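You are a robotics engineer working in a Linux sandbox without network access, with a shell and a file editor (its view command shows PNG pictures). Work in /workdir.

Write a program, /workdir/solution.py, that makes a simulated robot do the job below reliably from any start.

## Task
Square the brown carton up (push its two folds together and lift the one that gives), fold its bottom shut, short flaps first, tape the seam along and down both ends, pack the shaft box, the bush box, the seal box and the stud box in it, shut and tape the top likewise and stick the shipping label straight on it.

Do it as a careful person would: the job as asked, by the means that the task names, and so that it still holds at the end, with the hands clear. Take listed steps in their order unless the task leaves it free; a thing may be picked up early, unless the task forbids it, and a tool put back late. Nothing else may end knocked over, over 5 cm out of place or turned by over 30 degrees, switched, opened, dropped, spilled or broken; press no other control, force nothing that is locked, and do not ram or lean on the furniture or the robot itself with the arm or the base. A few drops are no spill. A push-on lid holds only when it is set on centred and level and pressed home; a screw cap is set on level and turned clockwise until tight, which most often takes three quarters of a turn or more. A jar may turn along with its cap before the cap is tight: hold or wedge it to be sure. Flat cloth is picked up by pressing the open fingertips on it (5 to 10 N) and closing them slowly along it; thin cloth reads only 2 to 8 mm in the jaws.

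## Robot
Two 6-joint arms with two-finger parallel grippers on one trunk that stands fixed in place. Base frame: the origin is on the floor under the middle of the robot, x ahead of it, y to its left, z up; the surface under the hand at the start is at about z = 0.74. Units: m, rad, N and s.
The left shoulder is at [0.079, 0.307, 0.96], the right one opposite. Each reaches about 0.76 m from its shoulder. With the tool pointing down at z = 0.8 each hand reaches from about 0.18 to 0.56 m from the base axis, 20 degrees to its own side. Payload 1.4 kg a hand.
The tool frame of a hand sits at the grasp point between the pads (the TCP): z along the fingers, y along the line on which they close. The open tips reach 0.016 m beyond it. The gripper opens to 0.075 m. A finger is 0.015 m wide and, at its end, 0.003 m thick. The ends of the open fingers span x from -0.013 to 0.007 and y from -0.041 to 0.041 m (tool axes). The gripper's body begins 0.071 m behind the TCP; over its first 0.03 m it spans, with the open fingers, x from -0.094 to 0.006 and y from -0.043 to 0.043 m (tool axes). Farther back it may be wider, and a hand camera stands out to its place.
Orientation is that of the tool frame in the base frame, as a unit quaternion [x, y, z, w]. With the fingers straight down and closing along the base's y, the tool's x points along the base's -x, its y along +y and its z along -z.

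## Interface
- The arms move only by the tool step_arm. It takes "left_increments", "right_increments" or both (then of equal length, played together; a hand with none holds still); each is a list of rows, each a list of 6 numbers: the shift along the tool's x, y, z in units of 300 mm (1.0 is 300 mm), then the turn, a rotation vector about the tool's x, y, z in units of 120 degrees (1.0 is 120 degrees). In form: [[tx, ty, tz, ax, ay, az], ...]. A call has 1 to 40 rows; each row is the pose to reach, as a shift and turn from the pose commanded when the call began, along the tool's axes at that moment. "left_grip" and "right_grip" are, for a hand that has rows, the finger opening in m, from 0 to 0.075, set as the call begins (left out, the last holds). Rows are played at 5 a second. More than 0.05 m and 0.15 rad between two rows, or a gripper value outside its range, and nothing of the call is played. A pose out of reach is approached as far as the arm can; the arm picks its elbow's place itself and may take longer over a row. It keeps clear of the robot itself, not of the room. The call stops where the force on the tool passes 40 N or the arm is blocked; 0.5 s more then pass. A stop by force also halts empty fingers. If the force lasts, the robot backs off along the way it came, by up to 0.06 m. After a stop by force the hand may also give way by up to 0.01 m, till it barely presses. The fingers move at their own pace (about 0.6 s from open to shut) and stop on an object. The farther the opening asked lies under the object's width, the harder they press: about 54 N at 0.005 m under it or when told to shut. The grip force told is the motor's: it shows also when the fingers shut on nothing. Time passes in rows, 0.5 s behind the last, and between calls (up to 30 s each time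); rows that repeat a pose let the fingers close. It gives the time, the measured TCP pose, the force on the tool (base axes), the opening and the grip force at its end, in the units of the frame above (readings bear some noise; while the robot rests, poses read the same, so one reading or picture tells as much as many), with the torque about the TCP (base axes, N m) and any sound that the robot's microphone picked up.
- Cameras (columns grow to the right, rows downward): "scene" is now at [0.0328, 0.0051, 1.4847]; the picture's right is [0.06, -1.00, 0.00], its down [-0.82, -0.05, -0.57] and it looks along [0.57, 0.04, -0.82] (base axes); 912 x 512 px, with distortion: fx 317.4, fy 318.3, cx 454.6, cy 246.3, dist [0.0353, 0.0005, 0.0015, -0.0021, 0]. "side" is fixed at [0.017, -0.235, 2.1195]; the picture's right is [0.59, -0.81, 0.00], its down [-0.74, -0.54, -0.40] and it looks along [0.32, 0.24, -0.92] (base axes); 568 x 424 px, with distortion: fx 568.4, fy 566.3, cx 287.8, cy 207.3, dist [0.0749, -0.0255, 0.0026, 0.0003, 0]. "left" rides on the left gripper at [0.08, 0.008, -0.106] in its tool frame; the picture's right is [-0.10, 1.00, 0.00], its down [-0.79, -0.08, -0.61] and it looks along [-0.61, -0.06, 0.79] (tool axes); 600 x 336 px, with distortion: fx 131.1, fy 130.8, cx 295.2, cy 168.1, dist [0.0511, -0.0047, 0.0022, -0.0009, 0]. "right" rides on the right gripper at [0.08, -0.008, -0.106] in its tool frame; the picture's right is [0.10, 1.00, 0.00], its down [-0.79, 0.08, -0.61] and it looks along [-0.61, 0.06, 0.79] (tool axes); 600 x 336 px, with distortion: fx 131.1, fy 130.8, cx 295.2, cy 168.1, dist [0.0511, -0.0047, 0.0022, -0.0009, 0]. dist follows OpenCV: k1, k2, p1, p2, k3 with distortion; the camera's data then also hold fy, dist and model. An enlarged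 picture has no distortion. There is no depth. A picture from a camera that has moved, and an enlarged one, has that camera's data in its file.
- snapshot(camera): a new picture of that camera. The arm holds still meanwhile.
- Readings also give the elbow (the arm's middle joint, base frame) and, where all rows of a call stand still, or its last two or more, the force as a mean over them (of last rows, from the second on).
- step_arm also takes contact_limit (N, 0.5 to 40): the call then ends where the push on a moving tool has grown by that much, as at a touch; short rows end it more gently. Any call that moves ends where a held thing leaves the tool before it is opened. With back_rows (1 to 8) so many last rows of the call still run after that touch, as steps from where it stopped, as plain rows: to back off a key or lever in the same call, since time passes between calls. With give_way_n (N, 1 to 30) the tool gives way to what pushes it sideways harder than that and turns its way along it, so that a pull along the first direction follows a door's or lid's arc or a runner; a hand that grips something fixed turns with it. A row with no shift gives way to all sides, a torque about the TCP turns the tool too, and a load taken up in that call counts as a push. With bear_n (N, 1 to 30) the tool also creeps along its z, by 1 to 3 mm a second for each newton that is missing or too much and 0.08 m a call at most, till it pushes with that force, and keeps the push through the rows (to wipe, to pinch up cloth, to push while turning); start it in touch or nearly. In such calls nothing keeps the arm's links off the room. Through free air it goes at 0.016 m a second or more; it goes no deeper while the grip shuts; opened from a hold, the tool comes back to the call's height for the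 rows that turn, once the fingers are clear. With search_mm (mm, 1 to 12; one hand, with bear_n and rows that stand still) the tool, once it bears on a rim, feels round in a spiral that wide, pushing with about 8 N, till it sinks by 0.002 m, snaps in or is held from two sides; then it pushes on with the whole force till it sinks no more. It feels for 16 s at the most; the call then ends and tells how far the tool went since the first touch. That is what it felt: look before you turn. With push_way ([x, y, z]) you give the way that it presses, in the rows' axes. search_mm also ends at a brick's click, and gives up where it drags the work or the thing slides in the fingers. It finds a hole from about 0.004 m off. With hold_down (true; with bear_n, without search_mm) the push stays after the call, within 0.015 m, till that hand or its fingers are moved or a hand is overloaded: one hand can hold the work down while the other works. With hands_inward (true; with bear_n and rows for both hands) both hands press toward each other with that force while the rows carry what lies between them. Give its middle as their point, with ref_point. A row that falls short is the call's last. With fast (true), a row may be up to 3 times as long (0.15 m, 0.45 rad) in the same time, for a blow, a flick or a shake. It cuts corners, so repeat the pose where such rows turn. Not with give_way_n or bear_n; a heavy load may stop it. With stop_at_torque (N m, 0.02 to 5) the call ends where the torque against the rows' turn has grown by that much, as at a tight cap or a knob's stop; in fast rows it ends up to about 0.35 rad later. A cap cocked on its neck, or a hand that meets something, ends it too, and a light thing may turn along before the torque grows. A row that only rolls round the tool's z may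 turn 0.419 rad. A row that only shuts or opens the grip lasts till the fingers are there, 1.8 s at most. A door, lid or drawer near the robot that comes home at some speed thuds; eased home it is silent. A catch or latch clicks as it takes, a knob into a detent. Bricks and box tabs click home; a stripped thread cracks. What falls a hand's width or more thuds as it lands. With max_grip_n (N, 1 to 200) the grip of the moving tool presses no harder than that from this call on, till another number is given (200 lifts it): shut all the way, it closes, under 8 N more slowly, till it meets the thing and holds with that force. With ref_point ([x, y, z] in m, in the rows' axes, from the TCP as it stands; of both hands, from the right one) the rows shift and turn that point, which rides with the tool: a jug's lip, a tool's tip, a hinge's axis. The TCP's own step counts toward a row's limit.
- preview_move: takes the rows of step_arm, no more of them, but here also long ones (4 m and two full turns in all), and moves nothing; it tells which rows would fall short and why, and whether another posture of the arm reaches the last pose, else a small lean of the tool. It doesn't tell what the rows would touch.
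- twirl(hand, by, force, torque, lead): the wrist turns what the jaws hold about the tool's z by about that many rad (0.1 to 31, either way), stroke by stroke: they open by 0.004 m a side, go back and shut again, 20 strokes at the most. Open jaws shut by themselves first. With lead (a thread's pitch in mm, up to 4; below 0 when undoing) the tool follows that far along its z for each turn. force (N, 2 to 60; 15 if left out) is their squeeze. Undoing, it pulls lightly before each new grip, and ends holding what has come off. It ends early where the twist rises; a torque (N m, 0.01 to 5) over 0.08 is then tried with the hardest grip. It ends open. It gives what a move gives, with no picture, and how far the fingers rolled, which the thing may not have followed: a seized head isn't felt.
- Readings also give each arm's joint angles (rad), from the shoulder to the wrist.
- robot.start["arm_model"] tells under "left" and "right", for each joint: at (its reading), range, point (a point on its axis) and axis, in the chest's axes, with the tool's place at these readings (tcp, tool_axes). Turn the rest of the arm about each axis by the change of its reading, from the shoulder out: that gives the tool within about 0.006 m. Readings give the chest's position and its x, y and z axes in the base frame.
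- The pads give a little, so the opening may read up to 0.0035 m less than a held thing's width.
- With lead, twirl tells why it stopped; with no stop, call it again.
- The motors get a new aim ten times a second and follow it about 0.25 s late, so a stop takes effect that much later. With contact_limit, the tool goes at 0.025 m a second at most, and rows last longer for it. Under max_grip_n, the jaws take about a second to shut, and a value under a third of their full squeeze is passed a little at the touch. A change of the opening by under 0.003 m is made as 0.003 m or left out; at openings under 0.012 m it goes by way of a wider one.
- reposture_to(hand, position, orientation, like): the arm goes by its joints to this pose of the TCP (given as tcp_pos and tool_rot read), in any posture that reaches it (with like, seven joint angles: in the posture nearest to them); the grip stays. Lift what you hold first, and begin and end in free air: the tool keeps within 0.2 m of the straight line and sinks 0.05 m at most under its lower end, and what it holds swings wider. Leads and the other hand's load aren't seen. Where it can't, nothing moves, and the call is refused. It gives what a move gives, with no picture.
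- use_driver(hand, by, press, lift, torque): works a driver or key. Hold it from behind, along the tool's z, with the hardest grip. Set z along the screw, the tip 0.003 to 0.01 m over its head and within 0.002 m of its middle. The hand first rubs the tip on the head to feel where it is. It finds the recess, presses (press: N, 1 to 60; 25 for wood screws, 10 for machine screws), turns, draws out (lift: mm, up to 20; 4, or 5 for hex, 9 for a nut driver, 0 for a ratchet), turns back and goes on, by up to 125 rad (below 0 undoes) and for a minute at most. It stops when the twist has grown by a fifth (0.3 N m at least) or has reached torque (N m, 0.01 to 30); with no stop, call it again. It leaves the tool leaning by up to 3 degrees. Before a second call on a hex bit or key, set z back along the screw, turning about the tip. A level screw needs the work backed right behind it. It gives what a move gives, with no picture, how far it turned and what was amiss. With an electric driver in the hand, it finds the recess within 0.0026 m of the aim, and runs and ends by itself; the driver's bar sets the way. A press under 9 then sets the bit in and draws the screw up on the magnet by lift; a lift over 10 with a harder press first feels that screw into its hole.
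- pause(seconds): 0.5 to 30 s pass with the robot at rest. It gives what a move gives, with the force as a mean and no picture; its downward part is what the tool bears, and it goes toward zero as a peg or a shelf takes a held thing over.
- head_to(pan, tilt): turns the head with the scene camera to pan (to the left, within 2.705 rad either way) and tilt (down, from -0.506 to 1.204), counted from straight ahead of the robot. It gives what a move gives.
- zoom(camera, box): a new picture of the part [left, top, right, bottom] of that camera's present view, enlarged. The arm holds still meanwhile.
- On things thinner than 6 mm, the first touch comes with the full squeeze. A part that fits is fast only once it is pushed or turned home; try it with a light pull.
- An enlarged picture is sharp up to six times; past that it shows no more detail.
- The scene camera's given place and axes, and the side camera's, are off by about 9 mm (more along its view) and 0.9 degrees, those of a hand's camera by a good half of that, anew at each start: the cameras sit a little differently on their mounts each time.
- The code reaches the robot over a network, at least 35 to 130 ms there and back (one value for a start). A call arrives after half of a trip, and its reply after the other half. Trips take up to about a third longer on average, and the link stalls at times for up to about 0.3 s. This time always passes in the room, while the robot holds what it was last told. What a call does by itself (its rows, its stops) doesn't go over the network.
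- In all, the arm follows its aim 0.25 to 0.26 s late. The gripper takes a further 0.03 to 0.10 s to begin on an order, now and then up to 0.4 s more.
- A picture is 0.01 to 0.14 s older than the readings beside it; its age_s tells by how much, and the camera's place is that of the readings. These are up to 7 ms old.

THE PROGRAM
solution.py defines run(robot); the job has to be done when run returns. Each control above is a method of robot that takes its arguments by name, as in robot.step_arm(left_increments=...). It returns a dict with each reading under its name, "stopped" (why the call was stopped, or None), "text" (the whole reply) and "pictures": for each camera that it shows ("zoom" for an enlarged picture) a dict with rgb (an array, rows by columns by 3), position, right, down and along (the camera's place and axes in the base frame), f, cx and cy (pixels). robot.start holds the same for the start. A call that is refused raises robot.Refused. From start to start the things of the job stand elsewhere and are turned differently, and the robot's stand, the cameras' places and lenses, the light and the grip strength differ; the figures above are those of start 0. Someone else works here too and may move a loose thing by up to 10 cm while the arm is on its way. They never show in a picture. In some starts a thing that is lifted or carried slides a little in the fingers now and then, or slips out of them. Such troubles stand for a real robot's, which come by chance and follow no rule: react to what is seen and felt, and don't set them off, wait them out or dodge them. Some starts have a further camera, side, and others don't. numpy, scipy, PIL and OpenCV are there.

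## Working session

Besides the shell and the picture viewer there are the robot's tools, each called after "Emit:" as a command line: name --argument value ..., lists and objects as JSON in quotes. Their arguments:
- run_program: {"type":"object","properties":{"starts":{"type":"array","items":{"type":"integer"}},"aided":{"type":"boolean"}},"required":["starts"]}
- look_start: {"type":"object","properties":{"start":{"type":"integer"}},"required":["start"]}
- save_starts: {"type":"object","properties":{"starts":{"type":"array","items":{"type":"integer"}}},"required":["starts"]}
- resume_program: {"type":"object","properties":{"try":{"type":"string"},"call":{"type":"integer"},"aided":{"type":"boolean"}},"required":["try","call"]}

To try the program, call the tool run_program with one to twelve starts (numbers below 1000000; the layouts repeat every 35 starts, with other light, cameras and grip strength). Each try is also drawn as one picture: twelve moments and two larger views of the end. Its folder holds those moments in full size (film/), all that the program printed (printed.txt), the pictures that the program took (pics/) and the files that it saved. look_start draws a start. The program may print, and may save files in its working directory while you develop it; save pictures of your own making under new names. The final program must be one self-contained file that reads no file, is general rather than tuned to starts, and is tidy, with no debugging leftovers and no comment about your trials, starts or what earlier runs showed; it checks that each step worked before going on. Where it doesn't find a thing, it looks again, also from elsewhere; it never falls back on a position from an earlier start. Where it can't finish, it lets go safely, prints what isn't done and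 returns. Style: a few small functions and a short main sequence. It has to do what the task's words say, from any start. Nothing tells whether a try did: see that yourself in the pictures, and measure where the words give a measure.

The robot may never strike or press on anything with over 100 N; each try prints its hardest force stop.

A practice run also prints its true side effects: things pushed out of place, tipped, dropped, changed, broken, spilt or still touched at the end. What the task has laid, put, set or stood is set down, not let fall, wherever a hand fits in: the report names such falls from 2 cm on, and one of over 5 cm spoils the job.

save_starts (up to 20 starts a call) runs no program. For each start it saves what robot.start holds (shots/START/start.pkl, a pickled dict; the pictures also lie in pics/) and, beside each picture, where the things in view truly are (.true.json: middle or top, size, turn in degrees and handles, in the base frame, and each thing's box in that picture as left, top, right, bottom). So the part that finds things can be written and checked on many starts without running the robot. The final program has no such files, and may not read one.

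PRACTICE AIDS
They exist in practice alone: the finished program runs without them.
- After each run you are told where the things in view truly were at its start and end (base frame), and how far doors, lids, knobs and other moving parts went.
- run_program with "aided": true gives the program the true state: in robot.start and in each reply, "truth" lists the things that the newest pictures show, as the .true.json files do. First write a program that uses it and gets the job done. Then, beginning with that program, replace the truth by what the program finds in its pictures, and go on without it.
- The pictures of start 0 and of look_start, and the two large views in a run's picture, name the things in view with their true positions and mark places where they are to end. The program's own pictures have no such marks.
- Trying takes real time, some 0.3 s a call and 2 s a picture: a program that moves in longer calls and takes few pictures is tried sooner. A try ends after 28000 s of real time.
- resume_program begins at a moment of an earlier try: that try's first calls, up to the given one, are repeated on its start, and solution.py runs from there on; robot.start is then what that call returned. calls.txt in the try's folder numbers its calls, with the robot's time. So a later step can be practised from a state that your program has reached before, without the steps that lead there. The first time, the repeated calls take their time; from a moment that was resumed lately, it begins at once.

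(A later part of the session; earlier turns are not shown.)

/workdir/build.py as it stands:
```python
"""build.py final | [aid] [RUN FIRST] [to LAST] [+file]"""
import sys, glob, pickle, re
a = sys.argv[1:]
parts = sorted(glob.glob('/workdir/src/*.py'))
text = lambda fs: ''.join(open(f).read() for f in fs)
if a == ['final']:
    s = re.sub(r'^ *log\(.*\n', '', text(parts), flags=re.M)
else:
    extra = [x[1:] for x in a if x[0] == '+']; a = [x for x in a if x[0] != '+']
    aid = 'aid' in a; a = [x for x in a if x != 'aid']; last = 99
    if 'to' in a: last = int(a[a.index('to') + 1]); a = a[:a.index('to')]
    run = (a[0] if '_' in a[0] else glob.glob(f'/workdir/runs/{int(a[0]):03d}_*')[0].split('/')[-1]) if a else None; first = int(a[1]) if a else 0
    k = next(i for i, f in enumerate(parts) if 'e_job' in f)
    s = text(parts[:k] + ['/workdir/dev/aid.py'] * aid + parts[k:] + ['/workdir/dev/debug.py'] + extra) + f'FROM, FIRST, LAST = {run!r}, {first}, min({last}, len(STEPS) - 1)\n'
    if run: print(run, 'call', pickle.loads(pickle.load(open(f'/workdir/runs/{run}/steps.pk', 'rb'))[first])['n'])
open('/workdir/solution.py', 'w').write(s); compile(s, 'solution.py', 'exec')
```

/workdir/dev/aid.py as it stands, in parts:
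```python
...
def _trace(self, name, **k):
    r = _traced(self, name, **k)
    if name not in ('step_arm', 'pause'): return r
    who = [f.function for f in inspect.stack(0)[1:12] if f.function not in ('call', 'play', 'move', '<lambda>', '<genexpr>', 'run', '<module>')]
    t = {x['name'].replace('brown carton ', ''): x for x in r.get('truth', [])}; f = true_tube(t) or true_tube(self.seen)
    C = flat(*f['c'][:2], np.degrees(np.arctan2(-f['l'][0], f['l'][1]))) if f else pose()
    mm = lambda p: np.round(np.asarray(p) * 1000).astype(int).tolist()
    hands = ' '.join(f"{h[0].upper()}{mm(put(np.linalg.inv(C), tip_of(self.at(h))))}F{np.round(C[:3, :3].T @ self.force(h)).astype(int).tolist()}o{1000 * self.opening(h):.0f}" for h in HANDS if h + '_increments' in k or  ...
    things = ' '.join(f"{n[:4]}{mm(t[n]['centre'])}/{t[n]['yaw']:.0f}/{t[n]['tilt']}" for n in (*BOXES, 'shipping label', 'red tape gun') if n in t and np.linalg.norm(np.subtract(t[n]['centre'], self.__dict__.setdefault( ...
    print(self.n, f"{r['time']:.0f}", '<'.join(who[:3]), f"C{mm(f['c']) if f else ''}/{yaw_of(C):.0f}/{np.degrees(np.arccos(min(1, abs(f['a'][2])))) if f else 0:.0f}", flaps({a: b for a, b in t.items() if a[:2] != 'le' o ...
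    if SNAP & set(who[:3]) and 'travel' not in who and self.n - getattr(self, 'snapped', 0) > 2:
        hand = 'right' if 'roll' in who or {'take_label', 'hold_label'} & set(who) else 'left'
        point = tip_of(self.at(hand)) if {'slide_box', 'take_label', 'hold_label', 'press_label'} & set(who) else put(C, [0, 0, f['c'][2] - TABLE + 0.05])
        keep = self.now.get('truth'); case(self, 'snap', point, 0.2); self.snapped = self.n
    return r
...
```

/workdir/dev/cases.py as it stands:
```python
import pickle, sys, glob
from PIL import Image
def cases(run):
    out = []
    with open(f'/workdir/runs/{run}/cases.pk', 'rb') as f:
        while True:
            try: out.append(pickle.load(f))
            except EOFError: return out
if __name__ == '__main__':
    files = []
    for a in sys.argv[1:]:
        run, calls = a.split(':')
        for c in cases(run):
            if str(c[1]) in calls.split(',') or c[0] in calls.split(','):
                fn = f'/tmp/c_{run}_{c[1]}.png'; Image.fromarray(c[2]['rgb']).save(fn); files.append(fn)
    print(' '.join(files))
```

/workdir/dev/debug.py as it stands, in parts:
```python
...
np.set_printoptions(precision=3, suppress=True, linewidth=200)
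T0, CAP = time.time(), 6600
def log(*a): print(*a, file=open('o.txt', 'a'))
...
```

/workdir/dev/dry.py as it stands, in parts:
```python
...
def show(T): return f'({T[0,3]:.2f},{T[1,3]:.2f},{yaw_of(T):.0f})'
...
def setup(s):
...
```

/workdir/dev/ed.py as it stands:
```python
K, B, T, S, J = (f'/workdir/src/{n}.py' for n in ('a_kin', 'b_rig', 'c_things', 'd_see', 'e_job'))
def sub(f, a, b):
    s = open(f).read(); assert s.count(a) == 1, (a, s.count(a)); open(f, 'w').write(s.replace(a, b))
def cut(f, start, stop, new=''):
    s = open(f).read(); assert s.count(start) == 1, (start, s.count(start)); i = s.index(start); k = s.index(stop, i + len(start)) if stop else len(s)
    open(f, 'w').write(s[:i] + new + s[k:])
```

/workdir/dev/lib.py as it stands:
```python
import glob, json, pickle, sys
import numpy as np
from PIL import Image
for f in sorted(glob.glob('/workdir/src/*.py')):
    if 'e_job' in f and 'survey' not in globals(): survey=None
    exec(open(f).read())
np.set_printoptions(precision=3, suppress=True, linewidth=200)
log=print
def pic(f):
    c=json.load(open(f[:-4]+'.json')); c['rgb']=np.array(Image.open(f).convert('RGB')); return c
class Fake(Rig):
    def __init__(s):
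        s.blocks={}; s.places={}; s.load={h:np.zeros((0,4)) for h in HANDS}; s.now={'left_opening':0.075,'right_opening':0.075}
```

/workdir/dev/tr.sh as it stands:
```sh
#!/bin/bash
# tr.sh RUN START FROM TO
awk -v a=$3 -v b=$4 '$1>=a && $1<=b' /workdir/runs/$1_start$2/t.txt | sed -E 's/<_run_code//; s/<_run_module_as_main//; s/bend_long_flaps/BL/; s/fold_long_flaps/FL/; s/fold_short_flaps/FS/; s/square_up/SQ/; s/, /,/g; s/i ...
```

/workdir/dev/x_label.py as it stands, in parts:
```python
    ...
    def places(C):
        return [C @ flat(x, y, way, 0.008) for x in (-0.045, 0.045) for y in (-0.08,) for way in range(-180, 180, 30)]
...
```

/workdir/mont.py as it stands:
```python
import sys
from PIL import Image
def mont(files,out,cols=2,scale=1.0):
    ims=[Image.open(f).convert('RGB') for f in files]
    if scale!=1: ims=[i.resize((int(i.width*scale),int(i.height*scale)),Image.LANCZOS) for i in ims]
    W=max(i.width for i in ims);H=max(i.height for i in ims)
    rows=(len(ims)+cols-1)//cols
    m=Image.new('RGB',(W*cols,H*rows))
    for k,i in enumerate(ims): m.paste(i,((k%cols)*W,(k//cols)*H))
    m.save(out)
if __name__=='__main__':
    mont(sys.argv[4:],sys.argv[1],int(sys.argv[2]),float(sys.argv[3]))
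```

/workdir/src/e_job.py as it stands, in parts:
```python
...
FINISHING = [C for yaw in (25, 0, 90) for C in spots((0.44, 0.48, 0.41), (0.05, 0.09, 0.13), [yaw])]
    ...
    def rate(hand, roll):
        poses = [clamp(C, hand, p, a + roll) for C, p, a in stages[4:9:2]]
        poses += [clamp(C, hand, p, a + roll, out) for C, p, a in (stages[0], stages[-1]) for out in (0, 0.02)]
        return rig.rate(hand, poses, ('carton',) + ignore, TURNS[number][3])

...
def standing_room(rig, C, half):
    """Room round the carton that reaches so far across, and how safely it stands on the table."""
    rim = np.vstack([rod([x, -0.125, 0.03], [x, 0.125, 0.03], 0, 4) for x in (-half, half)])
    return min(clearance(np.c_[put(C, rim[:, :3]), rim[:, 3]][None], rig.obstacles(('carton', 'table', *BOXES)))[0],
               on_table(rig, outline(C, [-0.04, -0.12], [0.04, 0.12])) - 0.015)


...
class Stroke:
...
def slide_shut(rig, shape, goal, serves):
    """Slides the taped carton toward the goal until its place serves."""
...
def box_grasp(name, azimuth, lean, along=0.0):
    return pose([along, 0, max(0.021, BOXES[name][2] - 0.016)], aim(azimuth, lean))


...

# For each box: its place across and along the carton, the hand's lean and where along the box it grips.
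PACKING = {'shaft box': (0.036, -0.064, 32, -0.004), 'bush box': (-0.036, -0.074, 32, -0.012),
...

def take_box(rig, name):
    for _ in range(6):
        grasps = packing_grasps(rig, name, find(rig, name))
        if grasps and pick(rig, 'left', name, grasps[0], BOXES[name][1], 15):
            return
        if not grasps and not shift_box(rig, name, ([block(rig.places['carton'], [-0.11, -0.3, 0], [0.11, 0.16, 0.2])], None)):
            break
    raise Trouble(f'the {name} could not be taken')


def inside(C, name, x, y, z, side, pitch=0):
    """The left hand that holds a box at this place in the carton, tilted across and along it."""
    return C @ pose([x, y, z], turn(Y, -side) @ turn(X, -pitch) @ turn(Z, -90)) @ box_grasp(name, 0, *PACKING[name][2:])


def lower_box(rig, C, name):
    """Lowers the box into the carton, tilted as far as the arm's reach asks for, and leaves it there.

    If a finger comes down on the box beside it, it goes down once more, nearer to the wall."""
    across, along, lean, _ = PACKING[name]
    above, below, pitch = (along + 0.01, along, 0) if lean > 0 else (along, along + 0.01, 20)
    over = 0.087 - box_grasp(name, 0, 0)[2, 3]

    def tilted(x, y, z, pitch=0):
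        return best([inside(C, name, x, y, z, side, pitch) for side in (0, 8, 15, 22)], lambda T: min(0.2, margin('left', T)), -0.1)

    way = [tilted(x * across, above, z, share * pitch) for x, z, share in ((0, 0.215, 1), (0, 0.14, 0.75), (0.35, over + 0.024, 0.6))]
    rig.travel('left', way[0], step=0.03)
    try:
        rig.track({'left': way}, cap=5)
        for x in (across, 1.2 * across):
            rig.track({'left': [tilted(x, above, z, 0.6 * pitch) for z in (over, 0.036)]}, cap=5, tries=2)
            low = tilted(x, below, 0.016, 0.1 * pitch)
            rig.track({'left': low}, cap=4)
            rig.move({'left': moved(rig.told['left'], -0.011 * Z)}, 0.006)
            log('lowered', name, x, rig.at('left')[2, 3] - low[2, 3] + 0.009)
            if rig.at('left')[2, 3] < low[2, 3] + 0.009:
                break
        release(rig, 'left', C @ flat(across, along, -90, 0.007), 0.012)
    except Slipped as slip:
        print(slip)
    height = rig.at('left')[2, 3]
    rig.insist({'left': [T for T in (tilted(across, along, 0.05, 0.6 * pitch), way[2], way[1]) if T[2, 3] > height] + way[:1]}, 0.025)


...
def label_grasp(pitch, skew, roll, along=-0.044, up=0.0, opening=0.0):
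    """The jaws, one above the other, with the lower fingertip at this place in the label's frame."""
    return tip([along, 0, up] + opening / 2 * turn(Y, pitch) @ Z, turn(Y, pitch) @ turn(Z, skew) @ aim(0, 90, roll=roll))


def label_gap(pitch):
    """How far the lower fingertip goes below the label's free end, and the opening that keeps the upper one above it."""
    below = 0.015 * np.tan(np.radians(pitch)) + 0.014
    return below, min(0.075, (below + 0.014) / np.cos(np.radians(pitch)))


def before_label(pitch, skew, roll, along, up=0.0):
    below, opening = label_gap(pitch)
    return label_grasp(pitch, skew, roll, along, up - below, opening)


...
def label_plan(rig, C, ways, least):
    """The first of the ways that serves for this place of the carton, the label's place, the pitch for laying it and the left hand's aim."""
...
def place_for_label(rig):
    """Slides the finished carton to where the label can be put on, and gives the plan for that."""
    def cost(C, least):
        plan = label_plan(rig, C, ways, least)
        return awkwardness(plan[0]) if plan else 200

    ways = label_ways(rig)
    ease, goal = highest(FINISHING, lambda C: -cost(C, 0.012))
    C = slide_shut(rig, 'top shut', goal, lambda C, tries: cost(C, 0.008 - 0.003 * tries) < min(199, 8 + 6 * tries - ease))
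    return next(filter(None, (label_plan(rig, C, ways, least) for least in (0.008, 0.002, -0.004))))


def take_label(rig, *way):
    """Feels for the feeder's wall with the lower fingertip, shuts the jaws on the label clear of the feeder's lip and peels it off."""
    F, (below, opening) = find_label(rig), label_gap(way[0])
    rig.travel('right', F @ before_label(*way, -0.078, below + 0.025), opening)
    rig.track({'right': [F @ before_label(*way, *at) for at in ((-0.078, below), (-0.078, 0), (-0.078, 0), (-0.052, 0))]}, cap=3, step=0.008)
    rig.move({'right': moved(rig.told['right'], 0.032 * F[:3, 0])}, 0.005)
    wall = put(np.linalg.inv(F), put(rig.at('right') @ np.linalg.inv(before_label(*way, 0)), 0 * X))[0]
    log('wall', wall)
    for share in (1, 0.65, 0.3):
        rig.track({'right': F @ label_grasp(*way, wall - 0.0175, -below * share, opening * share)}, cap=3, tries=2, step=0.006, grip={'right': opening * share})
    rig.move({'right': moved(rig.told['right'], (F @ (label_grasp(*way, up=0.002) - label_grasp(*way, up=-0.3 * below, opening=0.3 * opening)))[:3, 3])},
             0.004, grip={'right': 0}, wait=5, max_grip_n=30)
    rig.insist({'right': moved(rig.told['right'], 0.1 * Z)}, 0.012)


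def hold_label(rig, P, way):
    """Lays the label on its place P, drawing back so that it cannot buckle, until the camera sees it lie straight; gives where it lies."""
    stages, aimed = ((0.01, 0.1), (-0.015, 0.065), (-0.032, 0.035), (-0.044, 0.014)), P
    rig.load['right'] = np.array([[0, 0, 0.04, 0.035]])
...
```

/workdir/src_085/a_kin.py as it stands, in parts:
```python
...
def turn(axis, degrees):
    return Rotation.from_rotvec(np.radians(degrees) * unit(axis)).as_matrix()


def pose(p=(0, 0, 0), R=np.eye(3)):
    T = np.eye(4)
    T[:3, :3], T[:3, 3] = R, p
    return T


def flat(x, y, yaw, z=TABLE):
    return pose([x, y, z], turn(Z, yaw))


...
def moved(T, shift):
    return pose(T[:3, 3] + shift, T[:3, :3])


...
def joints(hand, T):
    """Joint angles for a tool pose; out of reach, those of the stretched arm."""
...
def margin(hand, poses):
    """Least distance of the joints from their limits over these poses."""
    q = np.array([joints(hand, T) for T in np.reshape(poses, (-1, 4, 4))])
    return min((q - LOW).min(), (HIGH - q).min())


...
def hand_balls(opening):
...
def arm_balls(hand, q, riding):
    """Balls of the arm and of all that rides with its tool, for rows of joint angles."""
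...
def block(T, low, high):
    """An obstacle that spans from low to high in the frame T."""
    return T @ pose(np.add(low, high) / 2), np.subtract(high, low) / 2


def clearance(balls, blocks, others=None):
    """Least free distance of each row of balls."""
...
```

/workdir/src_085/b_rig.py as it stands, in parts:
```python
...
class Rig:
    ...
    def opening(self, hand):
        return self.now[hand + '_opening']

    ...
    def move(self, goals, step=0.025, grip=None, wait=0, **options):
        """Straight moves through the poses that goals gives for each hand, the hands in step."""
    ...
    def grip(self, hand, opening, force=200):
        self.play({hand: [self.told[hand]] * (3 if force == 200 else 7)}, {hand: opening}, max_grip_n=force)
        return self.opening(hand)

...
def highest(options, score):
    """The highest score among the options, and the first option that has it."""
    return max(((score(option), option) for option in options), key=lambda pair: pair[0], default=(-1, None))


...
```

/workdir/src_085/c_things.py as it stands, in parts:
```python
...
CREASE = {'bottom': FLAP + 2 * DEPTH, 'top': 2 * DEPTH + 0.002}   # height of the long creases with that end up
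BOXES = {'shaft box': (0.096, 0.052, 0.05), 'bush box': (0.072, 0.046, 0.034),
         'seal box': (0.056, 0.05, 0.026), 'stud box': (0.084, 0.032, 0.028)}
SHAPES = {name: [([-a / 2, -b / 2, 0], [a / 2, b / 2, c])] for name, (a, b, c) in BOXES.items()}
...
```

```bash
cd /workdir; cat > /tmp/l4.py <<'EOF'
import sys; L=list(map(int,sys.argv[1:])); sys.argv=['x']
src=open('/workdir/dev/dry.py').read().split("if __name__")[0]; exec(src)
NOISE=0; RNG=np.random.default_rng(0)
rig=setup(12)
for b in BOXES: del rig.blocks[b]
print(show(rig.places['label']), rig.blocks['leaflet'][0][0][:3,3], show(rig.places['gun']))
F=rig.places['label']
for skew in range(-75,46,15):
    print(skew,[[round(1000*rig.rate('right',[F @ before_label(p,skew,roll,*at) for at in ((-0.078, 0), (-0.04, 0), (-0.06, 0.07))],('feeder','carton'),label_gap(p)[1])) for p in (30,40,50,55,60,65)] for roll in (90,-90)])
res=[]
for yaw in range(-45,136,15):
  for x in (0.41,0.44,0.48,0.51):
    for y in (-0.03,0.01,0.05,0.09,0.13):
        C=flat(x,y,yaw); sr=standing_room(rig,C,0.1)
        for slope in (15,20,25,30,40):
            for side in (-1,1):
                for py in (90,-90):
                    P=C@flat(side*0.045,0,py,CREASE['top']+0.0035); T=P@label_grasp(slope,-45,-90,up=0.008)
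                    cl=clearance(arm_balls('right', joints('right', T), hand_balls(0)), [block(C, *SHAPES['top shut'][0])])[0]
                    if cl<-0.012: continue
                    r=rig.rate('right',[T,moved(T,-0.05*P[:3,0]),moved(T,0.07*Z)],('carton',),0.01)
                    res.append((min(r,sr,cl+0.014),x,y,yaw,slope,side,py,r,sr,cl))
res.sort(reverse=True)
for r in res[:25]: print(np.round(r,3))
EOF
python3 /tmp/l4.py
```

```text
(0.26,-0.37,-34) [0.668 0.216 0.869] (0.47,-0.17,-9)
-75 [[-12, -33, -54, -65, -75, -85], [-13, -95, -84, -80, -86, -112]]
-60 [[-23, -49, -75, -88, -100, -106], [-104, -79, -65, -69, -82, -101]]
-45 [[-38, -71, -105, -108, -105, -92], [-70, -18, 13, 16, 18, 18]]
-30 [[-62, -108, -106, -87, -71, -58], [-97, -44, -6, 1, 5, 9]]
-15 [[-100, -86, -56, -35, -22, -12], [-134, -104, -58, -38, -26, -13]]
0 [[-160, -83, -25, -13, -129, -129], [-163, -159, -111, -88, -69, -49]]
15 [[-146, -31, -18, -14, -159, -165], [-122, -26, -15, -12, -112, -92]]
30 [[-190, -172, -167, -164, -161, -145], [-165, -114, -27, -14, -142, -126]]
45 [[-177, -156, -160, -149, -141, -132], [-105, -89, -60, -39, -25, -15]]
[ 0.012  0.44   0.13  15.    20.    -1.    90.     0.012  0.016 -0.001]
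[ 0.011  0.44   0.13   0.    40.    -1.    90.     0.011  0.044 -0.   ]
[ 0.01   0.41   0.13  30.    15.    -1.    90.     0.01   0.026 -0.001]
[ 0.008  0.44   0.13  15.    25.    -1.    90.     0.008  0.016 -0.001]
[ 0.007  0.44   0.13   0.    30.    -1.    90.     0.007  0.044 -0.001]
[ 0.007  0.44   0.09   0.    40.    -1.    90.     0.007  0.044 -0.   ]
[ 0.005  0.48   0.13   0.    40.    -1.    90.     0.006  0.005 -0.   ]
[ 0.005  0.48   0.13   0.    30.    -1.    90.     0.015  0.005 -0.001]
[ 0.005  0.48   0.13   0.    25.    -1.    90.     0.021  0.005 -0.001]
[ 0.005  0.48   0.13   0.    20.    -1.    90.     0.017  0.005 -0.001]
[ 0.005  0.48   0.13   0.    15.    -1.    90.     0.007  0.005 -0.001]
[ 0.005  0.48   0.09   0.    30.    -1.    90.     0.012  0.005 -0.001]
[ 0.005  0.48   0.09   0.    25.    -1.    90.     0.018  0.005 -0.001]
[ 0.005  0.48   0.09   0.    20.    -1.    90.     0.008  0.005 -0.001]
[ 0.005  0.48   0.05   0.    30.    -1.    90.     0.009  0.005 -0.001]
[ 0.005  0.48   0.05   0.    25.    -1.    90.     0.011  0.005 -0.001]
[ 0.005  0.44   0.09   0.    30.    -1.    90.     0.005  0.044 -0.001]
[ 0.005  0.44   0.09  15.    25.    -1.    90.     0.005  0.016 -0.001]
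[ 0.005  0.44   0.09  15.    20.    -1.    90.     0.005  0.016 -0.001]
[ 0.004  0.48   0.01   0.    30.    -1.    90.     0.004  0.005 -0.001]
[ 0.004  0.41   0.13  15.    30.    -1.    90.     0.004  0.045 -0.001]
[ 0.003  0.48   0.01   0.    25.    -1.    90.     0.003  0.005 -0.001]
[ 0.003  0.41   0.09  30.    15.    -1.    90.     0.003  0.026 -0.001]
[ 0.003  0.44   0.05   0.    30.    -1.    90.     0.003  0.038 -0.001]
[ 0.003  0.41   0.13  30.    20.    -1.    90.     0.003  0.026 -0.001]
```

```bash
cd /workdir; cat > /tmp/e3.py <<'EOF'
exec(open('/workdir/dev/ed.py').read())
cut(J, "    ease, goal = highest(FINISHING", "def take_label(", '''    for least in (0.012, 0.009, 0.005, 0):
        ease, goal = highest(FINISHING, lambda C: -cost(C, least))
        if ease > -200:
            break
    C = slide_shut(rig, 'top shut', goal, lambda C, tries: cost(C, least - 0.004 - 0.003 * tries) < min(199, 8 + 6 * tries - ease))
    return next(filter(None, (label_plan(rig, C, ways, spare) for spare in (0.008, 0.005, 0.002, -0.004, -0.017))))


''')
EOF
python3 /tmp/e3.py; for s in 126 131 120 112 87; do echo == $s; grep -A6 "lowered seal" runs/084_start$s/o.txt | grep "lowered seal\|  in " | head -3 | cut -c1-200; done; grep -n "== 12\|== 13" runs/084_start126/o.txt; grep "lower_box" runs/084_start126/t.txt | grep -A14 seal | sed -E 's/(bbf|btf|fbf|ftf|lbf|ltf|rbf|rtf|bw)=[0-9-]+ ?//g; s/<[a-z_<]*//; s/, /,/g' | head -16 | cut -c1-170
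```

```text
== 126
lowered seal box 0.035 0.021202320405609314
lowered seal box 0.042 0.020002320405609335
  in shaf [ 39. -65.  32.] 83 0 bush [-34. -64.  24.] 88 0 seal [33. 36. 20.] -88 0
== 131
lowered seal box 0.035 0.015102320405609318
  in shaf [ 36. -68.  32.] 83 0 bush [-39. -71.  24.] 89 0 seal [39. 31. 20.] 89 7
== 120
lowered seal box 0.035 0.014893998672168998
  in shaf [ 39. -63.  32.] 85 0 bush [-35. -71.  25.] 88 0 seal [-6. 20. 20.] -69 4
== 112
lowered seal box 0.035 0.0006023204056093603
  in shaf [ 40. -67.  32.] 84 0 bush [-35. -72.  24.] -88 0 seal [26. 40. 20.] 88 0
== 87
lowered seal box 0.035 0.024393998672168953
lowered seal box 0.042 0.025493998672169053
  in shaf [ 38. -67.  32.] 81 0 bush [-36. -63.  24.] 88 0 seal [11. 23. 19.] -77 5
297:== 12 packing the seal box: call 487 t 795 cpu 79 real 3249
309:== 13 packing the stud box: call 523 t 840 cpu 82 real 3412
498 819 travel C[457,25,792]/1/0 L[-4,22,218]F[0,0,1]o49 seal[456,62,964]/84/19  
499 820 track C[457,25,792]/1/0 L[-3,22,218]F[0,0,1]o49   
501 822 track C[459,25,792]/1/0 L[-2,17,155]F[0,0,-1]o49 seal[458,57,903]/84/17  
502 823 track C[459,25,792]/1/0 L[9,18,96]F[0,0,-1]o49 seal[471,57,845]/87/10  
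503 824 track C[459,25,792]/1/0 L[29,22,64]F[0,0,2]o49 seal[488,60,813]/85/11  
505 825 track C[459,25,792]/1/0 L[33,18,76]F[0,0,1]o49 seal[494,58,824]/85/13  
506 826 track C[458,25,792]/1/0 L[36,16,52]F[0,0,-2]o49 seal[496,55,801]/86/11  
507 827 track C[458,25,792]/1/0 L[34,19,43]F[0,0,-1]o49 seal[495,57,792]/86/11  
509 828 track C[465,26,794]/-2/1 L[40,25,35]F[-1,1,-4]o49 shaf[502,-40,773]/81/1 bush[428,-37,765]/-93/1 seal[508,64,787]/87/9  
510 829 lower_box C[466,26,794]/-3/1 L[39,24,34]F[0,1,-7]o49 seal[509,63,786]/87/9  
511 830 track C[468,27,792]/-2/0 L[14,21,49]F[0,0,2]o49 shaf[503,-41,772]/81/0 bush[429,-36,764]/-94/0 seal[486,62,798]/86/9  
513 832 track C[468,27,792]/-2/0 L[24,19,72]F[0,0,2]o49 seal[495,60,820]/85/12  
514 832 track C[468,27,792]/-2/0 L[33,17,54]F[0,0,-2]o49 seal[503,56,803]/84/14  
515 833 track C[467,27,792]/-2/0 L[32,19,46]F[0,0,-2]o49 seal[501,57,795]/85/13  
517 834 track C[470,27,792]/-4/0 L[38,24,33]F[-1,1,-5]o49 shaf[505,-41,772]/79/0 bush[431,-35,764]/-95/0 seal[512,62,786]/87/10  
518 835 lower_box C[470,27,792]/-4/0 L[38,23,32]F[0,1,-7]o49   
```

```bash
cd /workdir; cat > /tmp/e4.py <<'EOF'
exec(open('/workdir/dev/ed.py').read())
cut(J, "# For each box: its place across", "def take_box(", '''# For each box: its place across and along the carton, the hand's lean, where along the box it grips and how it is turned.
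PACKING = {'shaft box': (0.036, -0.064, 32, -0.004, -90), 'bush box': (-0.036, -0.074, 32, -0.012, -90),
           'seal box': (0.033, 0.03, -8, 0.012, -81), 'stud box': (-0.036, 0.024, -5, 0.02, -90)}


''')
sub(J, "    return C @ pose([x, y, z], turn(Y, -side) @ turn(X, -pitch) @ turn(Z, -90)) @ box_grasp(name, 0, *PACKING[name][2:])",
 "    lean, along, yaw = PACKING[name][2:]\n    return C @ pose([x, y, z], turn(Y, -side) @ turn(X, -pitch) @ turn(Z, yaw)) @ box_grasp(name, 0, lean, along)")
sub(J, "    If a finger comes down on the box beside it, it goes down once more, nearer to the wall.", "    If the hand comes down on the far wall or on the box beside it, it goes down once more, a little nearer to the robot.")
sub(J, "across, along, lean, _ = PACKING[name]", "across, along, lean = PACKING[name][:3]")
sub(J, "for x in (across, 1.2 * across):", "for x in (across, across - 0.007):")
EOF
python3 /tmp/e4.py; cat > /tmp/t6.py <<'EOF'
exec(open('/workdir/dev/lib.py').read())
for B in ((.44,0,0),(.41,.12,15),(.45,.06,9),(.43,.09,14),(.39,.12,14),(.42,.08,0),(.47,.03,0)):
    C=flat(*B); out=[]
    for yaw in (-90,-81):
        PACKING['seal box']=(0.033,0.03,-8,0.012,yaw)
        out.append([round(max(margin('left',inside(C,'seal box',x,y,z,s,p)) for s in (0,8)),2) for x,y,z,p in ((0,.03,.215,20),(.033,.03,.036,12),(.033,.04,.016,2))])
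    print(B,out)
EOF
python3 /tmp/t6.py; (python3 dev/dry.py 1 99 12 0 23 5 > /tmp/a.txt 2>&1 &); python3 dev/dry.py 1 99 34 13 30 9 > /tmp/b.txt 2>&1; sleep 10; cat /tmp/a.txt /tmp/b.txt
```

```text
(0.44, 0, 0) [[np.float64(0.21), np.float64(0.58), np.float64(0.36)], [np.float64(0.14), np.float64(0.47), np.float64(0.23)]]
(0.41, 0.12, 15) [[np.float64(0.42), np.float64(0.91), np.float64(0.8)], [np.float64(0.39), np.float64(0.86), np.float64(0.76)]]
(0.45, 0.06, 9) [[np.float64(0.31), np.float64(0.72), np.float64(0.58)], [np.float64(0.25), np.float64(0.67), np.float64(0.53)]]
(0.43, 0.09, 14) [[np.float64(0.38), np.float64(0.82), np.float64(0.69)], [np.float64(0.34), np.float64(0.78), np.float64(0.65)]]
(0.39, 0.12, 14) [[np.float64(0.44), np.float64(0.95), np.float64(0.85)], [np.float64(0.41), np.float64(0.9), np.float64(0.81)]]
(0.42, 0.08, 0) [[np.float64(0.37), np.float64(0.84), np.float64(0.76)], [np.float64(0.32), np.float64(0.79), np.float64(0.71)]]
(0.47, 0.03, 0) [[np.float64(0.17), np.float64(0.52), np.float64(0.31)], [np.float64(0.07), np.float64(0.4), np.float64(0.15)]]
label plan 50 -45 -90 30 | 12 t 1136 cpu 36 {'gun': 6, 'seal': 2, 'drag': 6, 'shaf': 2, 'bush': 2, 'swin': 2, 'stud': 1} (0.42,0.12,5) (0.43,0.03,5) (0.43,0.03,5) (0.42,-0.09,53)  arms -0.005 insist<roll
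label plan 20 -15 -90 30 | 0 t 1136 cpu 41 {'gun': 6, 'drag': 6, 'stud': 2, 'seal': 2, 'swin': 2, 'slid': 1, 'shaf': 1, 'bush': 1} (0.39,0.16,11) (0.41,0.12,15) (0.41,0.12,15) (0.45,-0.06,60)  arms 0.003 bend<bend_short_flaps; arms -0.001 insist<leave
label plan 20 -30 90 30 | 23 t 1114 cpu 36 {'gun': 6, 'drag': 5, 'seal': 2, 'swin': 2, 'slid': 1, 'shaf': 1, 'bush': 1, 'stud': 1} (0.41,0.18,11) (0.41,0.13,15) (0.42,0.08,0) (0.48,-0.03,67)  r feeder -0.009 meet_folds<crack_open; arms 0.003 bend<bend_short_flaps; arms -0.001 insist<leave
label plan 10 0 90 40 | 5 t 1112 cpu 43 {'gun': 6, 'drag': 3, 'bush': 4, 'stud': 2, 'slid': 1, 'shaf': 2, 'swin': 2, 'seal': 2} (0.42,0.15,11) (0.45,0.06,9) (0.45,0.06,9) (0.45,-0.06,60)  
label plan 10 0 90 30 | 34 t 1113 cpu 39 {'gun': 6, 'drag': 3, 'bush': 2, 'stud': 2, 'seal': 2, 'swin': 2, 'slid': 1, 'shaf': 2} (0.38,0.20,17) (0.39,0.12,14) (0.39,0.12,14) (0.42,-0.06,53)  arms 0.003 bend<bend_short_flaps; arms -0.001 insist<leave
label plan 10 0 90 30 | 13 t 1169 cpu 43 {'gun': 6, 'drag': 7, 'bush': 2, 'seal': 2, 'swin': 2, 'slid': 1, 'shaf': 1, 'stud': 1} (0.43,0.16,11) (0.43,0.09,14) (0.43,0.09,14) (0.48,-0.03,67)  r feeder -0.005 meet_folds<crack_open
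label plan 10 30 90 30 | 30 t 1109 cpu 43 {'gun': 6, 'drag': 4, 'bush': 2, 'stud': 2, 'slid': 1, 'swin': 2, 'shaf': 2, 'seal': 1} (0.42,0.15,11) (0.45,0.06,9) (0.45,0.06,9) (0.48,-0.03,67)  
label plan 10 30 90 30 | 9 t 1117 cpu 40 {'gun': 6, 'slid': 3, 'drag': 3, 'shaf': 2, 'stud': 2, 'seal': 2, 'swin': 2, 'bush': 1} (0.42,0.12,5) (0.44,0.00,0) (0.44,0.00,0) (0.42,-0.09,53)  l body -0.008 slide<slide_box
```

```bash
cd /workdir; for d in runs/08[34]_*; do echo $d; grep "ship\[" $d/t.txt | grep -v "label" | sed -E 's/(bbf|btf|fbf|ftf|lbf|ltf|rbf|rtf|bw)=[0-9-]+ ?//g; s/, /,/g; s/(shaf|bush|seal|stud|red )\[[^ ]* ?//g' | cut -c1-170 | head -6; done 2>/dev/null | grep -v "^[0-9] \|^1[0-9] " | grep -B1 "ship" | head -50
```

```text
runs/083_start78
907 1465 track<slide<drag C[469,52,792]/69/0 L[-52,147,93]F[-1,1,-3]o0 R[-57,-90,104]F[8,-1,-13]o0 ship[450,11,846]/-111/0  
908 1466 track<slide<drag C[470,56,792]/69/0 L[-58,139,84]F[0,-1,-2]o0 R[-50,-88,104]F[7,0,-12]o0 ship[451,15,846]/-111/0  
922 1496 track<slide<drag C[467,56,792]/72/0 L[-20,111,109]F[-5,2,-9]o0 R[-62,-88,104]F[5,0,-12]o0 ship[450,13,846]/-108/0  
923 1498 track<slide<drag C[468,59,792]/73/0 L[-48,154,87]F[-1,0,0]o0 R[-60,-88,104]F[7,0,-12]o0 ship[451,17,846]/-107/0  
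```

```bash
cd /workdir; for d in runs/08[34]_*; do echo $d $(grep "^label (" $d/o.txt | cut -d')' -f1 | uniq); done; python3 - <<'EOF'
import sys; sys.path.insert(0,'/workdir/dev')
from cases import cases
last=None
for c in cases('084_start120'):
    x=c[3].get('shipping label')
    if x and (last is None or abs(x['centre'][0]-last[0])+abs(x['centre'][1]-last[1])>0.002): print(c[0],c[1],x['centre'],x['yaw']); last=x['centre']
EOF
```

```text
runs/083_start63 label (0.365 -0.360 0
runs/083_start67 label (0.315 -0.360 0
runs/083_start71 label (0.540 -0.516 14
runs/083_start72 label (0.415 -0.460 0
runs/083_start73 label (0.476 -0.450 -7
runs/083_start78 label (0.415 -0.360 0 label (0.448 0.006 -26 label (0.451 0.017 -17
runs/083_start80 label (0.465 -0.410 0
runs/083_start84 label (0.299 -0.366 9
runs/083_start86 label (0.417 -0.543 -7
runs/083_start87 label (0.490 -0.463 19
runs/083_start90 label (0.432 -0.416 2
runs/083_start93 label (0.497 -0.318 -12
runs/084_start105 label (0.440 -0.340 -29
runs/084_start109 label (0.494 -0.478 24
runs/084_start111 label (0.304 -0.387 22
runs/084_start112 label (0.415 -0.510 0
runs/084_start117 label (0.262 -0.372 -34
runs/084_start120 label (0.365 -0.310 0
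runs/084_start123 label (0.315 -0.410 0
runs/084_start126 label (0.559 -0.446 33
runs/084_start131 label (0.576 -0.399 -8
runs/084_start139 label (0.470 -0.333 28
runs/084_start87 label (0.490 -0.463 19
runs/084_start93 label (0.497 -0.318 -12
fit tube 10 [0.365, -0.31, 0.815] -90.0
snap 950 [0.326, -0.311, 0.878] -90.0
snap 954 [0.356, 0.083, 0.917] 28.0
snap 958 [0.377, 0.05, 0.857] 29.0
snap 962 [0.351, 0.098, 0.909] 28.0
snap 966 [0.371, 0.064, 0.857] 27.0
fit label 977 [0.372, 0.061, 0.845] 28.0
```

```bash
cd /workdir; dev/tr.sh 084 120 930 954 230 | sed -E 's/C\[[^ ]* //; s/(bbf|btf|fbf|ftf|lbf|ltf|rbf|rtf|bw)=[0-9-]+ ?//g'; python3 - <<'EOF'
import sys; sys.path.insert(0,'/workdir/dev')
from cases import cases
print([(c[0],c[1]) for c in cases('084_start120') if 925<c[1]<956]); print([k for k in cases('084_start120')[-1][3]])
last=None
for c in cases('084_start120'):
    x=[v for k,v in c[3].items() if 'feeder' in k]
    if x and (last is None or x[0]['centre']!=last): print(c[0],c[1],x[0]['centre'],x[0].get('yaw')); last=x[0]['centre']
EOF
```

```text
932 1486 travel<take_label<stick_label R[-286,-295,122]F[-1,1,2]o72
933 1488 track<take_label<stick_label R[-287,-295,98]F[1,-1,-2]o72
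935 1490 track<take_label<stick_label R[-285,-294,65]F[-1,1,1]o72
936 1490 track<take_label<stick_label R[-285,-293,66]F[0,0,0]o72
937 1492 track<take_label<stick_label R[-265,-307,65]F[0,0,0]o72
939 1494 take_label<stick_label<attempt R[-242,-320,63]F[4,-4,-5]o72
940 1495 track<take_label<stick_label R[-254,-311,67]F[-2,2,3]o72
941 1496 track<take_label<stick_label R[-256,-310,66]F[0,0,0]o72
943 1497 track<take_label<stick_label R[-265,-307,69]F[-1,1,2]o47
944 1498 track<take_label<stick_label R[-270,-305,77]F[-1,2,1]o19 ship[365,-310,822]/-90/0
945 1500 track<take_label<stick_label R[-269,-302,76]F[-1,1,-1]o19
947 1502 take_label<stick_label<attempt R[-272,-298,81]F[-6,7,7]o10 ship[362,-309,826]/-90/0
948 1504 take_label<stick_label R[-285,-292,119]F[-49,57,82]o0 ship[344,-311,845]/-90/31  stopped in row 5 (right hand): the held thing left the tool; the comma
949 1505 take_label<stick_label R[-285,-292,171]F[0,0,1]o0 ship[328,-311,879]/-90/60
952 1511 travel<hold_label<stick_label R[-46,9,207]F[1,1,-1]o0 ship[356,83,916]/28/44
953 1512 track<hold_label<stick_label R[-46,9,207]F[1,1,-1]o0
[('fit gun', 928), ('fit top shut', 929), ('fit label', 930), ('fit label', 931), ('snap', 934), ('snap', 938), ('snap', 942), ('snap', 946), ('snap', 950), ('snap', 954)]
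['shaft box', 'inside', 'bush box', 'seal box', 'stud box', 'shipping label', 'back bottom flap', 'front bottom flap', 'back top flap', 'red tape gun', 'left bottom flap', 'front top flap', 'left top flap', 'label feeder', 'brown carton', 'right bottom flap', 'paint marker', 'spares carton leaflet', 'right top flap', 'back wall', 'right wall']
fit tube 10 [0.391, -0.31, 0.777] -90.0
snap 946 [0.392, -0.311, 0.777] -90.0
snap 950 [0.359, -0.309, 0.777] -89.0
```

```bash
cd /workdir; for d in runs/08[234]_*; do [ -f $d/t.txt ] && grep -q "label plan" $d/o.txt && echo $d $(grep -m1 "label plan" $d/o.txt | cut -d' ' -f3-5) $(grep -m1 "^wall" $d/o.txt | cut -c1-11) $(grep " take_label<" $d/t.txt | head -3 | tail -2 | grep -o "R\[[^ ]* [^ ]* [^ ]* [^ ]* [^ ]*" | sed 's/, /,/g'); done; python3 mont.py v/a.png 2 0.8 $(python3 dev/cases.py 084_start120:942,946)
```

```text
runs/082_start0 35.0 10 -15 wall -0.032 R[-210,-391,75]F[0,1,1]o4 R[-212,-392,173]F[0,1,2]o0
runs/082_start15 65.0 50 -15 wall -0.029 R[-77,-472,84]F[-1,0,-3]o0 R[-90,-476,172]F[-2,2,2]o0
runs/082_start31 60.0 45 -30 wall -0.029 R[-92,-530,80]F[-3,5,0]o9 R[-103,-526,170]F[0,0,0]o0
runs/082_start53 65.0 50 15 wall -0.029 R[-74,-475,85]F[-4,-1,0]o0 R[-83,-471,177]F[-2,-1,2]o0
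runs/082_start9 50.0 35 -15 wall -0.031 R[-81,-474,80]F[-7,1,3]o8 R[-88,-472,145]F[-41,8,30]o0
runs/082_start98 57.0 45 0 wall -0.027 R[-77,-473,82]F[-2,0,1]o1 R[-84,-470,176]F[-2,-1,1]o1
runs/083_start67 45 45 90 wall -0.033 R[-414,88,66]F[5,-7,-3]o61 R[-421,119,86]F[-1,3,-1]o0
runs/083_start71 10 0 90 wall -0.021 R[-62,-570,74]F[1,0,-1]o31 R[-82,-570,75]F[-1,0,1]o0
runs/083_start73 15 15 90 wall -0.021 R[-58,-491,74]F[2,0,-1]o33 R[-78,-485,76]F[-2,0,1]o0
runs/083_start78 45 0 -90 wall -0.024 R[-402,-98,88]F[0,-5,-6]o0 R[-380,-127,51]F[2,-7,-5]o61
runs/083_start86 15 0 90 wall -0.022 R[-293,-506,73]F[4,-3,-2]o33 R[-310,-495,81]F[0,0,0]o0
runs/083_start90 30 0 90 wall -0.023 R[-187,-431,69]F[5,-1,-3]o42 R[-211,-425,84]F[-2,0,-1]o0
runs/084_start111 50 45 90 wall -0.036 R[-466,51,65]F[5,-3,-2]o71 R[-492,82,84]F[-1,1,-1]o0
runs/084_start112 25 -15 90 wall -0.022 R[-363,-420,70]F[3,-3,-2]o39 R[-380,-404,82]F[0,0,-1]o0
runs/084_start117 50 -45 -90 wall -0.025 R[-212,-463,65]F[1,-1,-1]o72 R[-240,-440,91]F[-2,5,-4]o0
runs/084_start120 50 -30 90 wall -0.027 R[-242,-320,63]F[4,-4,-5]o72 R[-272,-298,81]F[-6,7,7]o10
runs/084_start123 20 45 90 wall -0.046 R[-467,136,78]F[0,0,0]o36 R[-467,136,87]F[0,1,-1]o0
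runs/084_start126 10 0 90 wall -0.023 R[0,-505,75]F[3,1,-1]o31 R[-17,-515,78]F[-1,0,1]o0
runs/084_start131 20 -30 90 wall -0.030 R[-208,-391,65]F[6,-8,-4]o36 R[-222,-377,87]F[-1,1,0]o0
runs/084_start87 10 0 90 wall -0.028 R[-98,-511,73]F[5,0,-1]o31 R[-117,-513,83]F[-2,0,-1]o0
```

View /workdir/v/a.png

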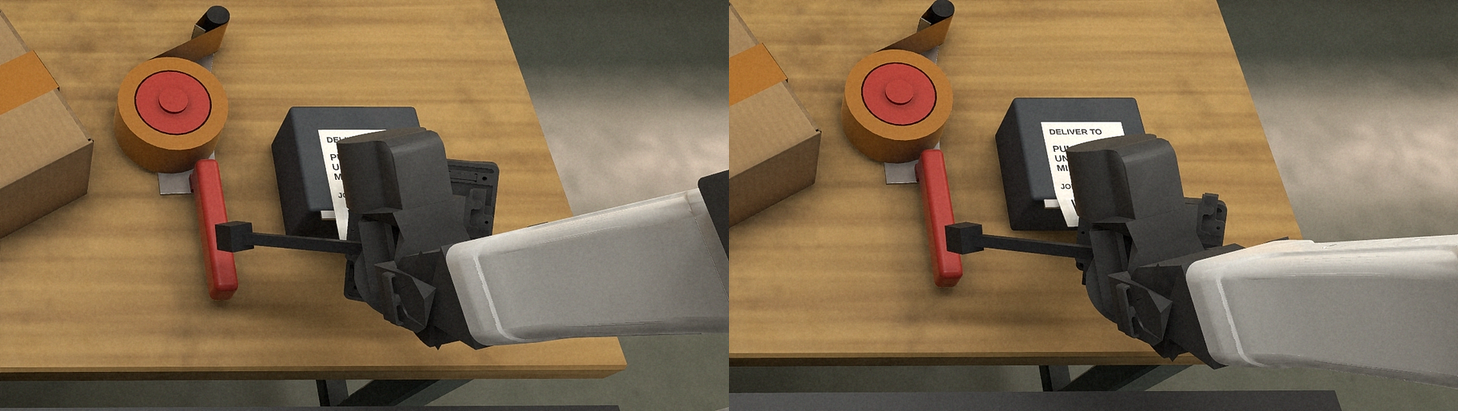

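```bash
cd /workdir; cat > /tmp/e5.py <<'EOF'
exec(open('/workdir/dev/ed.py').read())
sub(J, """             0.004, grip={'right': 0}, wait=5, max_grip_n=30)
""", """             0.004, grip={'right': 0}, wait=5, max_grip_n=30)
    for _ in range(2):
        if rig.opening('right') > 0.003:
            log('LIP', rig.opening('right'))
            rig.move({'right': moved(rig.told['right'], -0.005 * F[:3, 0])}, 0.004, grip={'right': 0.018}, wait=1)
            rig.grip('right', 0, 30)
""")
EOF
python3 /tmp/e5.py; python3 - <<'EOF'
import glob,re,collections
R=collections.defaultdict(list)
for f in sorted(glob.glob('/workdir/runs/*/o.txt')):
    m=re.findall(r'^== \d+ .*?call (\d+) t (\d+).*real (\d+)',open(f).read(),re.M)
    if len(m)>1 and int(m[-1][0])>int(m[0][0])+10: R[f.split('/')[3][:3]].append((int(m[-1][2])-int(m[0][2]),int(m[-1][0])-int(m[0][0]),int(m[-1][1])-int(m[0][1])))
for k,v in list(R.items())[-32:]: print(k,len(v),'s/call %.1f'%(sum(a for a,b,c in v)/sum(b for a,b,c in v)),'real/sim %.1f'%(sum(a for a,b,c in v)/sum(c for a,b,c in v)), max(a for a,b,c in v))
EOF
```

```text
068 6 s/call 7.8 real/sim 4.9 546
069 4 s/call 10.6 real/sim 4.4 1334
070 4 s/call 7.3 real/sim 3.1 1041
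071 5 s/call 7.7 real/sim 3.4 2089
072 5 s/call 8.4 real/sim 4.2 4412
073 8 s/call 7.8 real/sim 3.7 1423
076 12 s/call 7.2 real/sim 4.1 1632
077 3 s/call 5.2 real/sim 2.7 126
078 11 s/call 7.5 real/sim 5.0 3120
080 2 s/call 4.6 real/sim 3.6 274
081 12 s/call 7.3 real/sim 4.6 5945
082 10 s/call 6.7 real/sim 4.9 841
083 12 s/call 6.5 real/sim 4.1 10044
084 12 s/call 6.3 real/sim 4.0 6482
```

```bash
cd /workdir; cat > /tmp/stamp.py <<'EOF'
def choose(rig): log('stamp', time.time())
def extra(rig): log('stamp', time.time())
EOF
python3 build.py aid to 0 +/tmp/stamp.py
```

```text
(no output)
```

Emit:
run_program --starts '[0]' --aided true

```text
start 0: the program ran to its end; ended at 16 s after 22 calls; force stops 0; side effects: none; picture: runs/085_start0/film.png
truly, at the start (base frame, m): brown carton middle [0.417, 0.197, 0.742], turned -67.0 degrees; shaft box middle [0.715, 0.474, 0.765], turned -147.0 degrees; brown carton inside top [0.376, 0.18, 0.828], turned -67.0 degrees; bush box middle [0.51, 0.473, 0.757], turned -128.0 degrees; seal box middle [0.417, 0.452, 0.753], turned 148.0 degrees; stud box middle [0.338, 0.418, 0.754], turned -80.0 degrees; shipping label middle [0.44, -0.34, 0.815], turned -119.0 degrees; brown carton back bottom flap middle [0.396, 0.004, 0.752], turned to 0.0 degrees (shut 90.0, open 0.0); brown carton front bottom flap middle [0.33, 0.161, 0.742], turned to 0.0 degrees (shut 90.0, open 0.0); brown carton left bottom flap middle [0.32, 0.195, 0.749], turned to 0.0 degrees (shut 90.0, open 0.0); brown carton back wall middle [0.482, 0.04, 0.752], turned to 178.0 degrees (shut 90.0, open 0.0); brown carton left wall middle [0.403, 0.229, 0.749], turned to 2.0 degrees (shut 90.0, open 0.0); red tape gun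 middle [0.501, -0.158, 0.769], turned 14.0 degrees; brown carton left top flap middle [0.486, 0.264, 0.749], turned to 0.0 degrees (shut 90.0, open 0.0); brown carton back top flap middle [0.569, 0.076, 0.752], turned to 0.0 degrees (shut 90.0, open 0.0); brown carton front top flap middle [0.504, 0.233, 0.742], turned to 0.0 degrees (shut 90.0, open 0.0)
truly, at the end (base frame, m): brown carton middle [0.417, 0.197, 0.742], turned -67.0 degrees; shaft box middle [0.715, 0.474, 0.765], turned -147.0 degrees; brown carton inside top [0.376, 0.18, 0.828], turned -67.0 degrees; bush box middle [0.51, 0.473, 0.757], turned -128.0 degrees; seal box middle [0.417, 0.452, 0.753], turned 148.0 degrees; stud box middle [0.338, 0.418, 0.754], turned -80.0 degrees; shipping label middle [0.44, -0.34, 0.815], turned -119.0 degrees; label feeder middle [0.463, -0.352, 0.777], turned -119.0 degrees
truly, parts that move: brown carton back bottom flap turns from 90 (shut) to 0 (open) degrees: 0 at the start, 0 to 0 on the way, 0 at the end; brown carton front bottom flap turns from 90 (shut) to 0 (open) degrees: 0 at the start, 0 to 0 on the way, 0 at the end; brown carton left bottom flap turns from 90 (shut) to 0 (open) degrees: 0 at the start, 0 to 0 on the way, 0 at the end; brown carton back wall turns from 90 (shut) to 0 (open) degrees: 178 at the start, 178 to 178 on the way, 178 at the end; brown carton left wall turns from 90 (shut) to 0 (open) degrees: 2 at the start, 2 to 2 on the way, 2 at the end; brown carton left top flap turns from 90 (shut) to 0 (open) degrees: 0 at the start, 0 to 0 on the way, 0 at the end; brown carton back top flap turns from 90 (shut) to 0 (open) degrees: 0 at the start, 0 to 0 on the way, 0 at the end; brown carton front top flap turns from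 90 (shut) to 0 (open) degrees: 0 at the start, 0 to 0 on the way, 0 at the end
```

Emit:
run_program --starts '[1]' --aided true

```text
start 1: the program ran to its end; ended at 17 s after 22 calls; force stops 0; side effects: none; picture: runs/086_start1/film.png
truly, at the start (base frame, m): shaft box middle [0.628, 0.256, 0.765], turned 17.0 degrees; brown carton inside top [0.418, 0.046, 0.828], turned -92.0 degrees; bush box middle [0.725, 0.146, 0.757], turned -41.0 degrees; seal box middle [0.431, 0.351, 0.753], turned 72.0 degrees; stud box middle [0.412, 0.238, 0.754], turned 120.0 degrees; shipping label middle [0.54, -0.516, 0.815], turned -76.0 degrees; brown carton back bottom flap middle [0.363, -0.122, 0.752], turned to 0.0 degrees (shut 90.0, open 0.0); brown carton back wall middle [0.457, -0.125, 0.752], turned to 178.0 degrees (shut 90.0, open 0.0); brown carton left bottom flap middle [0.374, 0.083, 0.749], turned to 0.0 degrees (shut 90.0, open 0.0); brown carton front bottom flap middle [0.369, 0.048, 0.742], turned to 0.0 degrees (shut 90.0, open 0.0); brown carton left wall middle [0.464, 0.08, 0.749], turned to 2.0 degrees (shut 90.0, open 0.0); brown carton back top flap middle [0.55, -0.128, 0.752], turned to 0.0 degrees (shut 90.0, open 0.0); brown carton left top flap middle [0.553, 0.077, 0.749], turned to 0.0 degrees (shut 90.0, open 0.0); brown carton front top flap middle [0.556, 0.042, 0.742], turned to 0.0 degrees (shut 90.0, open 0.0); red tape gun middle [0.53, -0.33, 0.769], turned 7.0 degrees
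truly, at the end (base frame, m): brown carton middle [0.462, 0.045, 0.742], turned -92.0 degrees; shaft box middle [0.628, 0.256, 0.765], turned 17.0 degrees; brown carton inside top [0.418, 0.046, 0.828], turned -92.0 degrees; bush box middle [0.725, 0.146, 0.757], turned -41.0 degrees; seal box middle [0.431, 0.351, 0.753], turned 72.0 degrees; stud box middle [0.412, 0.238, 0.754], turned 120.0 degrees; shipping label middle [0.54, -0.516, 0.815], turned -76.0 degrees
truly, parts that move: brown carton back bottom flap turns from 90 (shut) to 0 (open) degrees: 0 at the start, 0 to 0 on the way, 0 at the end; brown carton back wall turns from 90 (shut) to 0 (open) degrees: 178 at the start, 178 to 178 on the way, 178 at the end; brown carton left bottom flap turns from 90 (shut) to 0 (open) degrees: 0 at the start, 0 to 0 on the way, 0 at the end; brown carton front bottom flap turns from 90 (shut) to 0 (open) degrees: 0 at the start, 0 to 0 on the way, 0 at the end; brown carton left wall turns from 90 (shut) to 0 (open) degrees: 2 at the start, 2 to 2 on the way, 2 at the end; brown carton back top flap turns from 90 (shut) to 0 (open) degrees: 0 at the start, 0 to 0 on the way, 0 at the end; brown carton left top flap turns from 90 (shut) to 0 (open) degrees: 0 at the start, 0 to 0 on the way, 0 at the end; brown carton front top flap turns from 90 (shut) to 0 (open) degrees: 0 at the start, 0 to 0 on the way, 0 at the end
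```

```bash
cd /workdir; grep stamp runs/08[5-9]_*/o.txt
```

```text
runs/085_start0/o.txt:stamp 1798551161.406849
runs/085_start0/o.txt:stamp 1798551235.3112886
runs/086_start1/o.txt:stamp 1798551305.6912026
runs/086_start1/o.txt:stamp 1798551381.118972
```

```bash
cd /workdir; sed -i "s/self.n - getattr(self, 'snapped', 0) > 2/self.n - getattr(self, 'snapped', 0) > 3/" dev/aid.py; sed -i 's/CAP = time.time(), 6600/CAP = time.time(), 6500/' dev/debug.py; rm -rf src_087; cp -r src src_087; python3 build.py aid; python3 -m pyflakes solution.py 2>/dev/null | head
```

```text
(no output)
```

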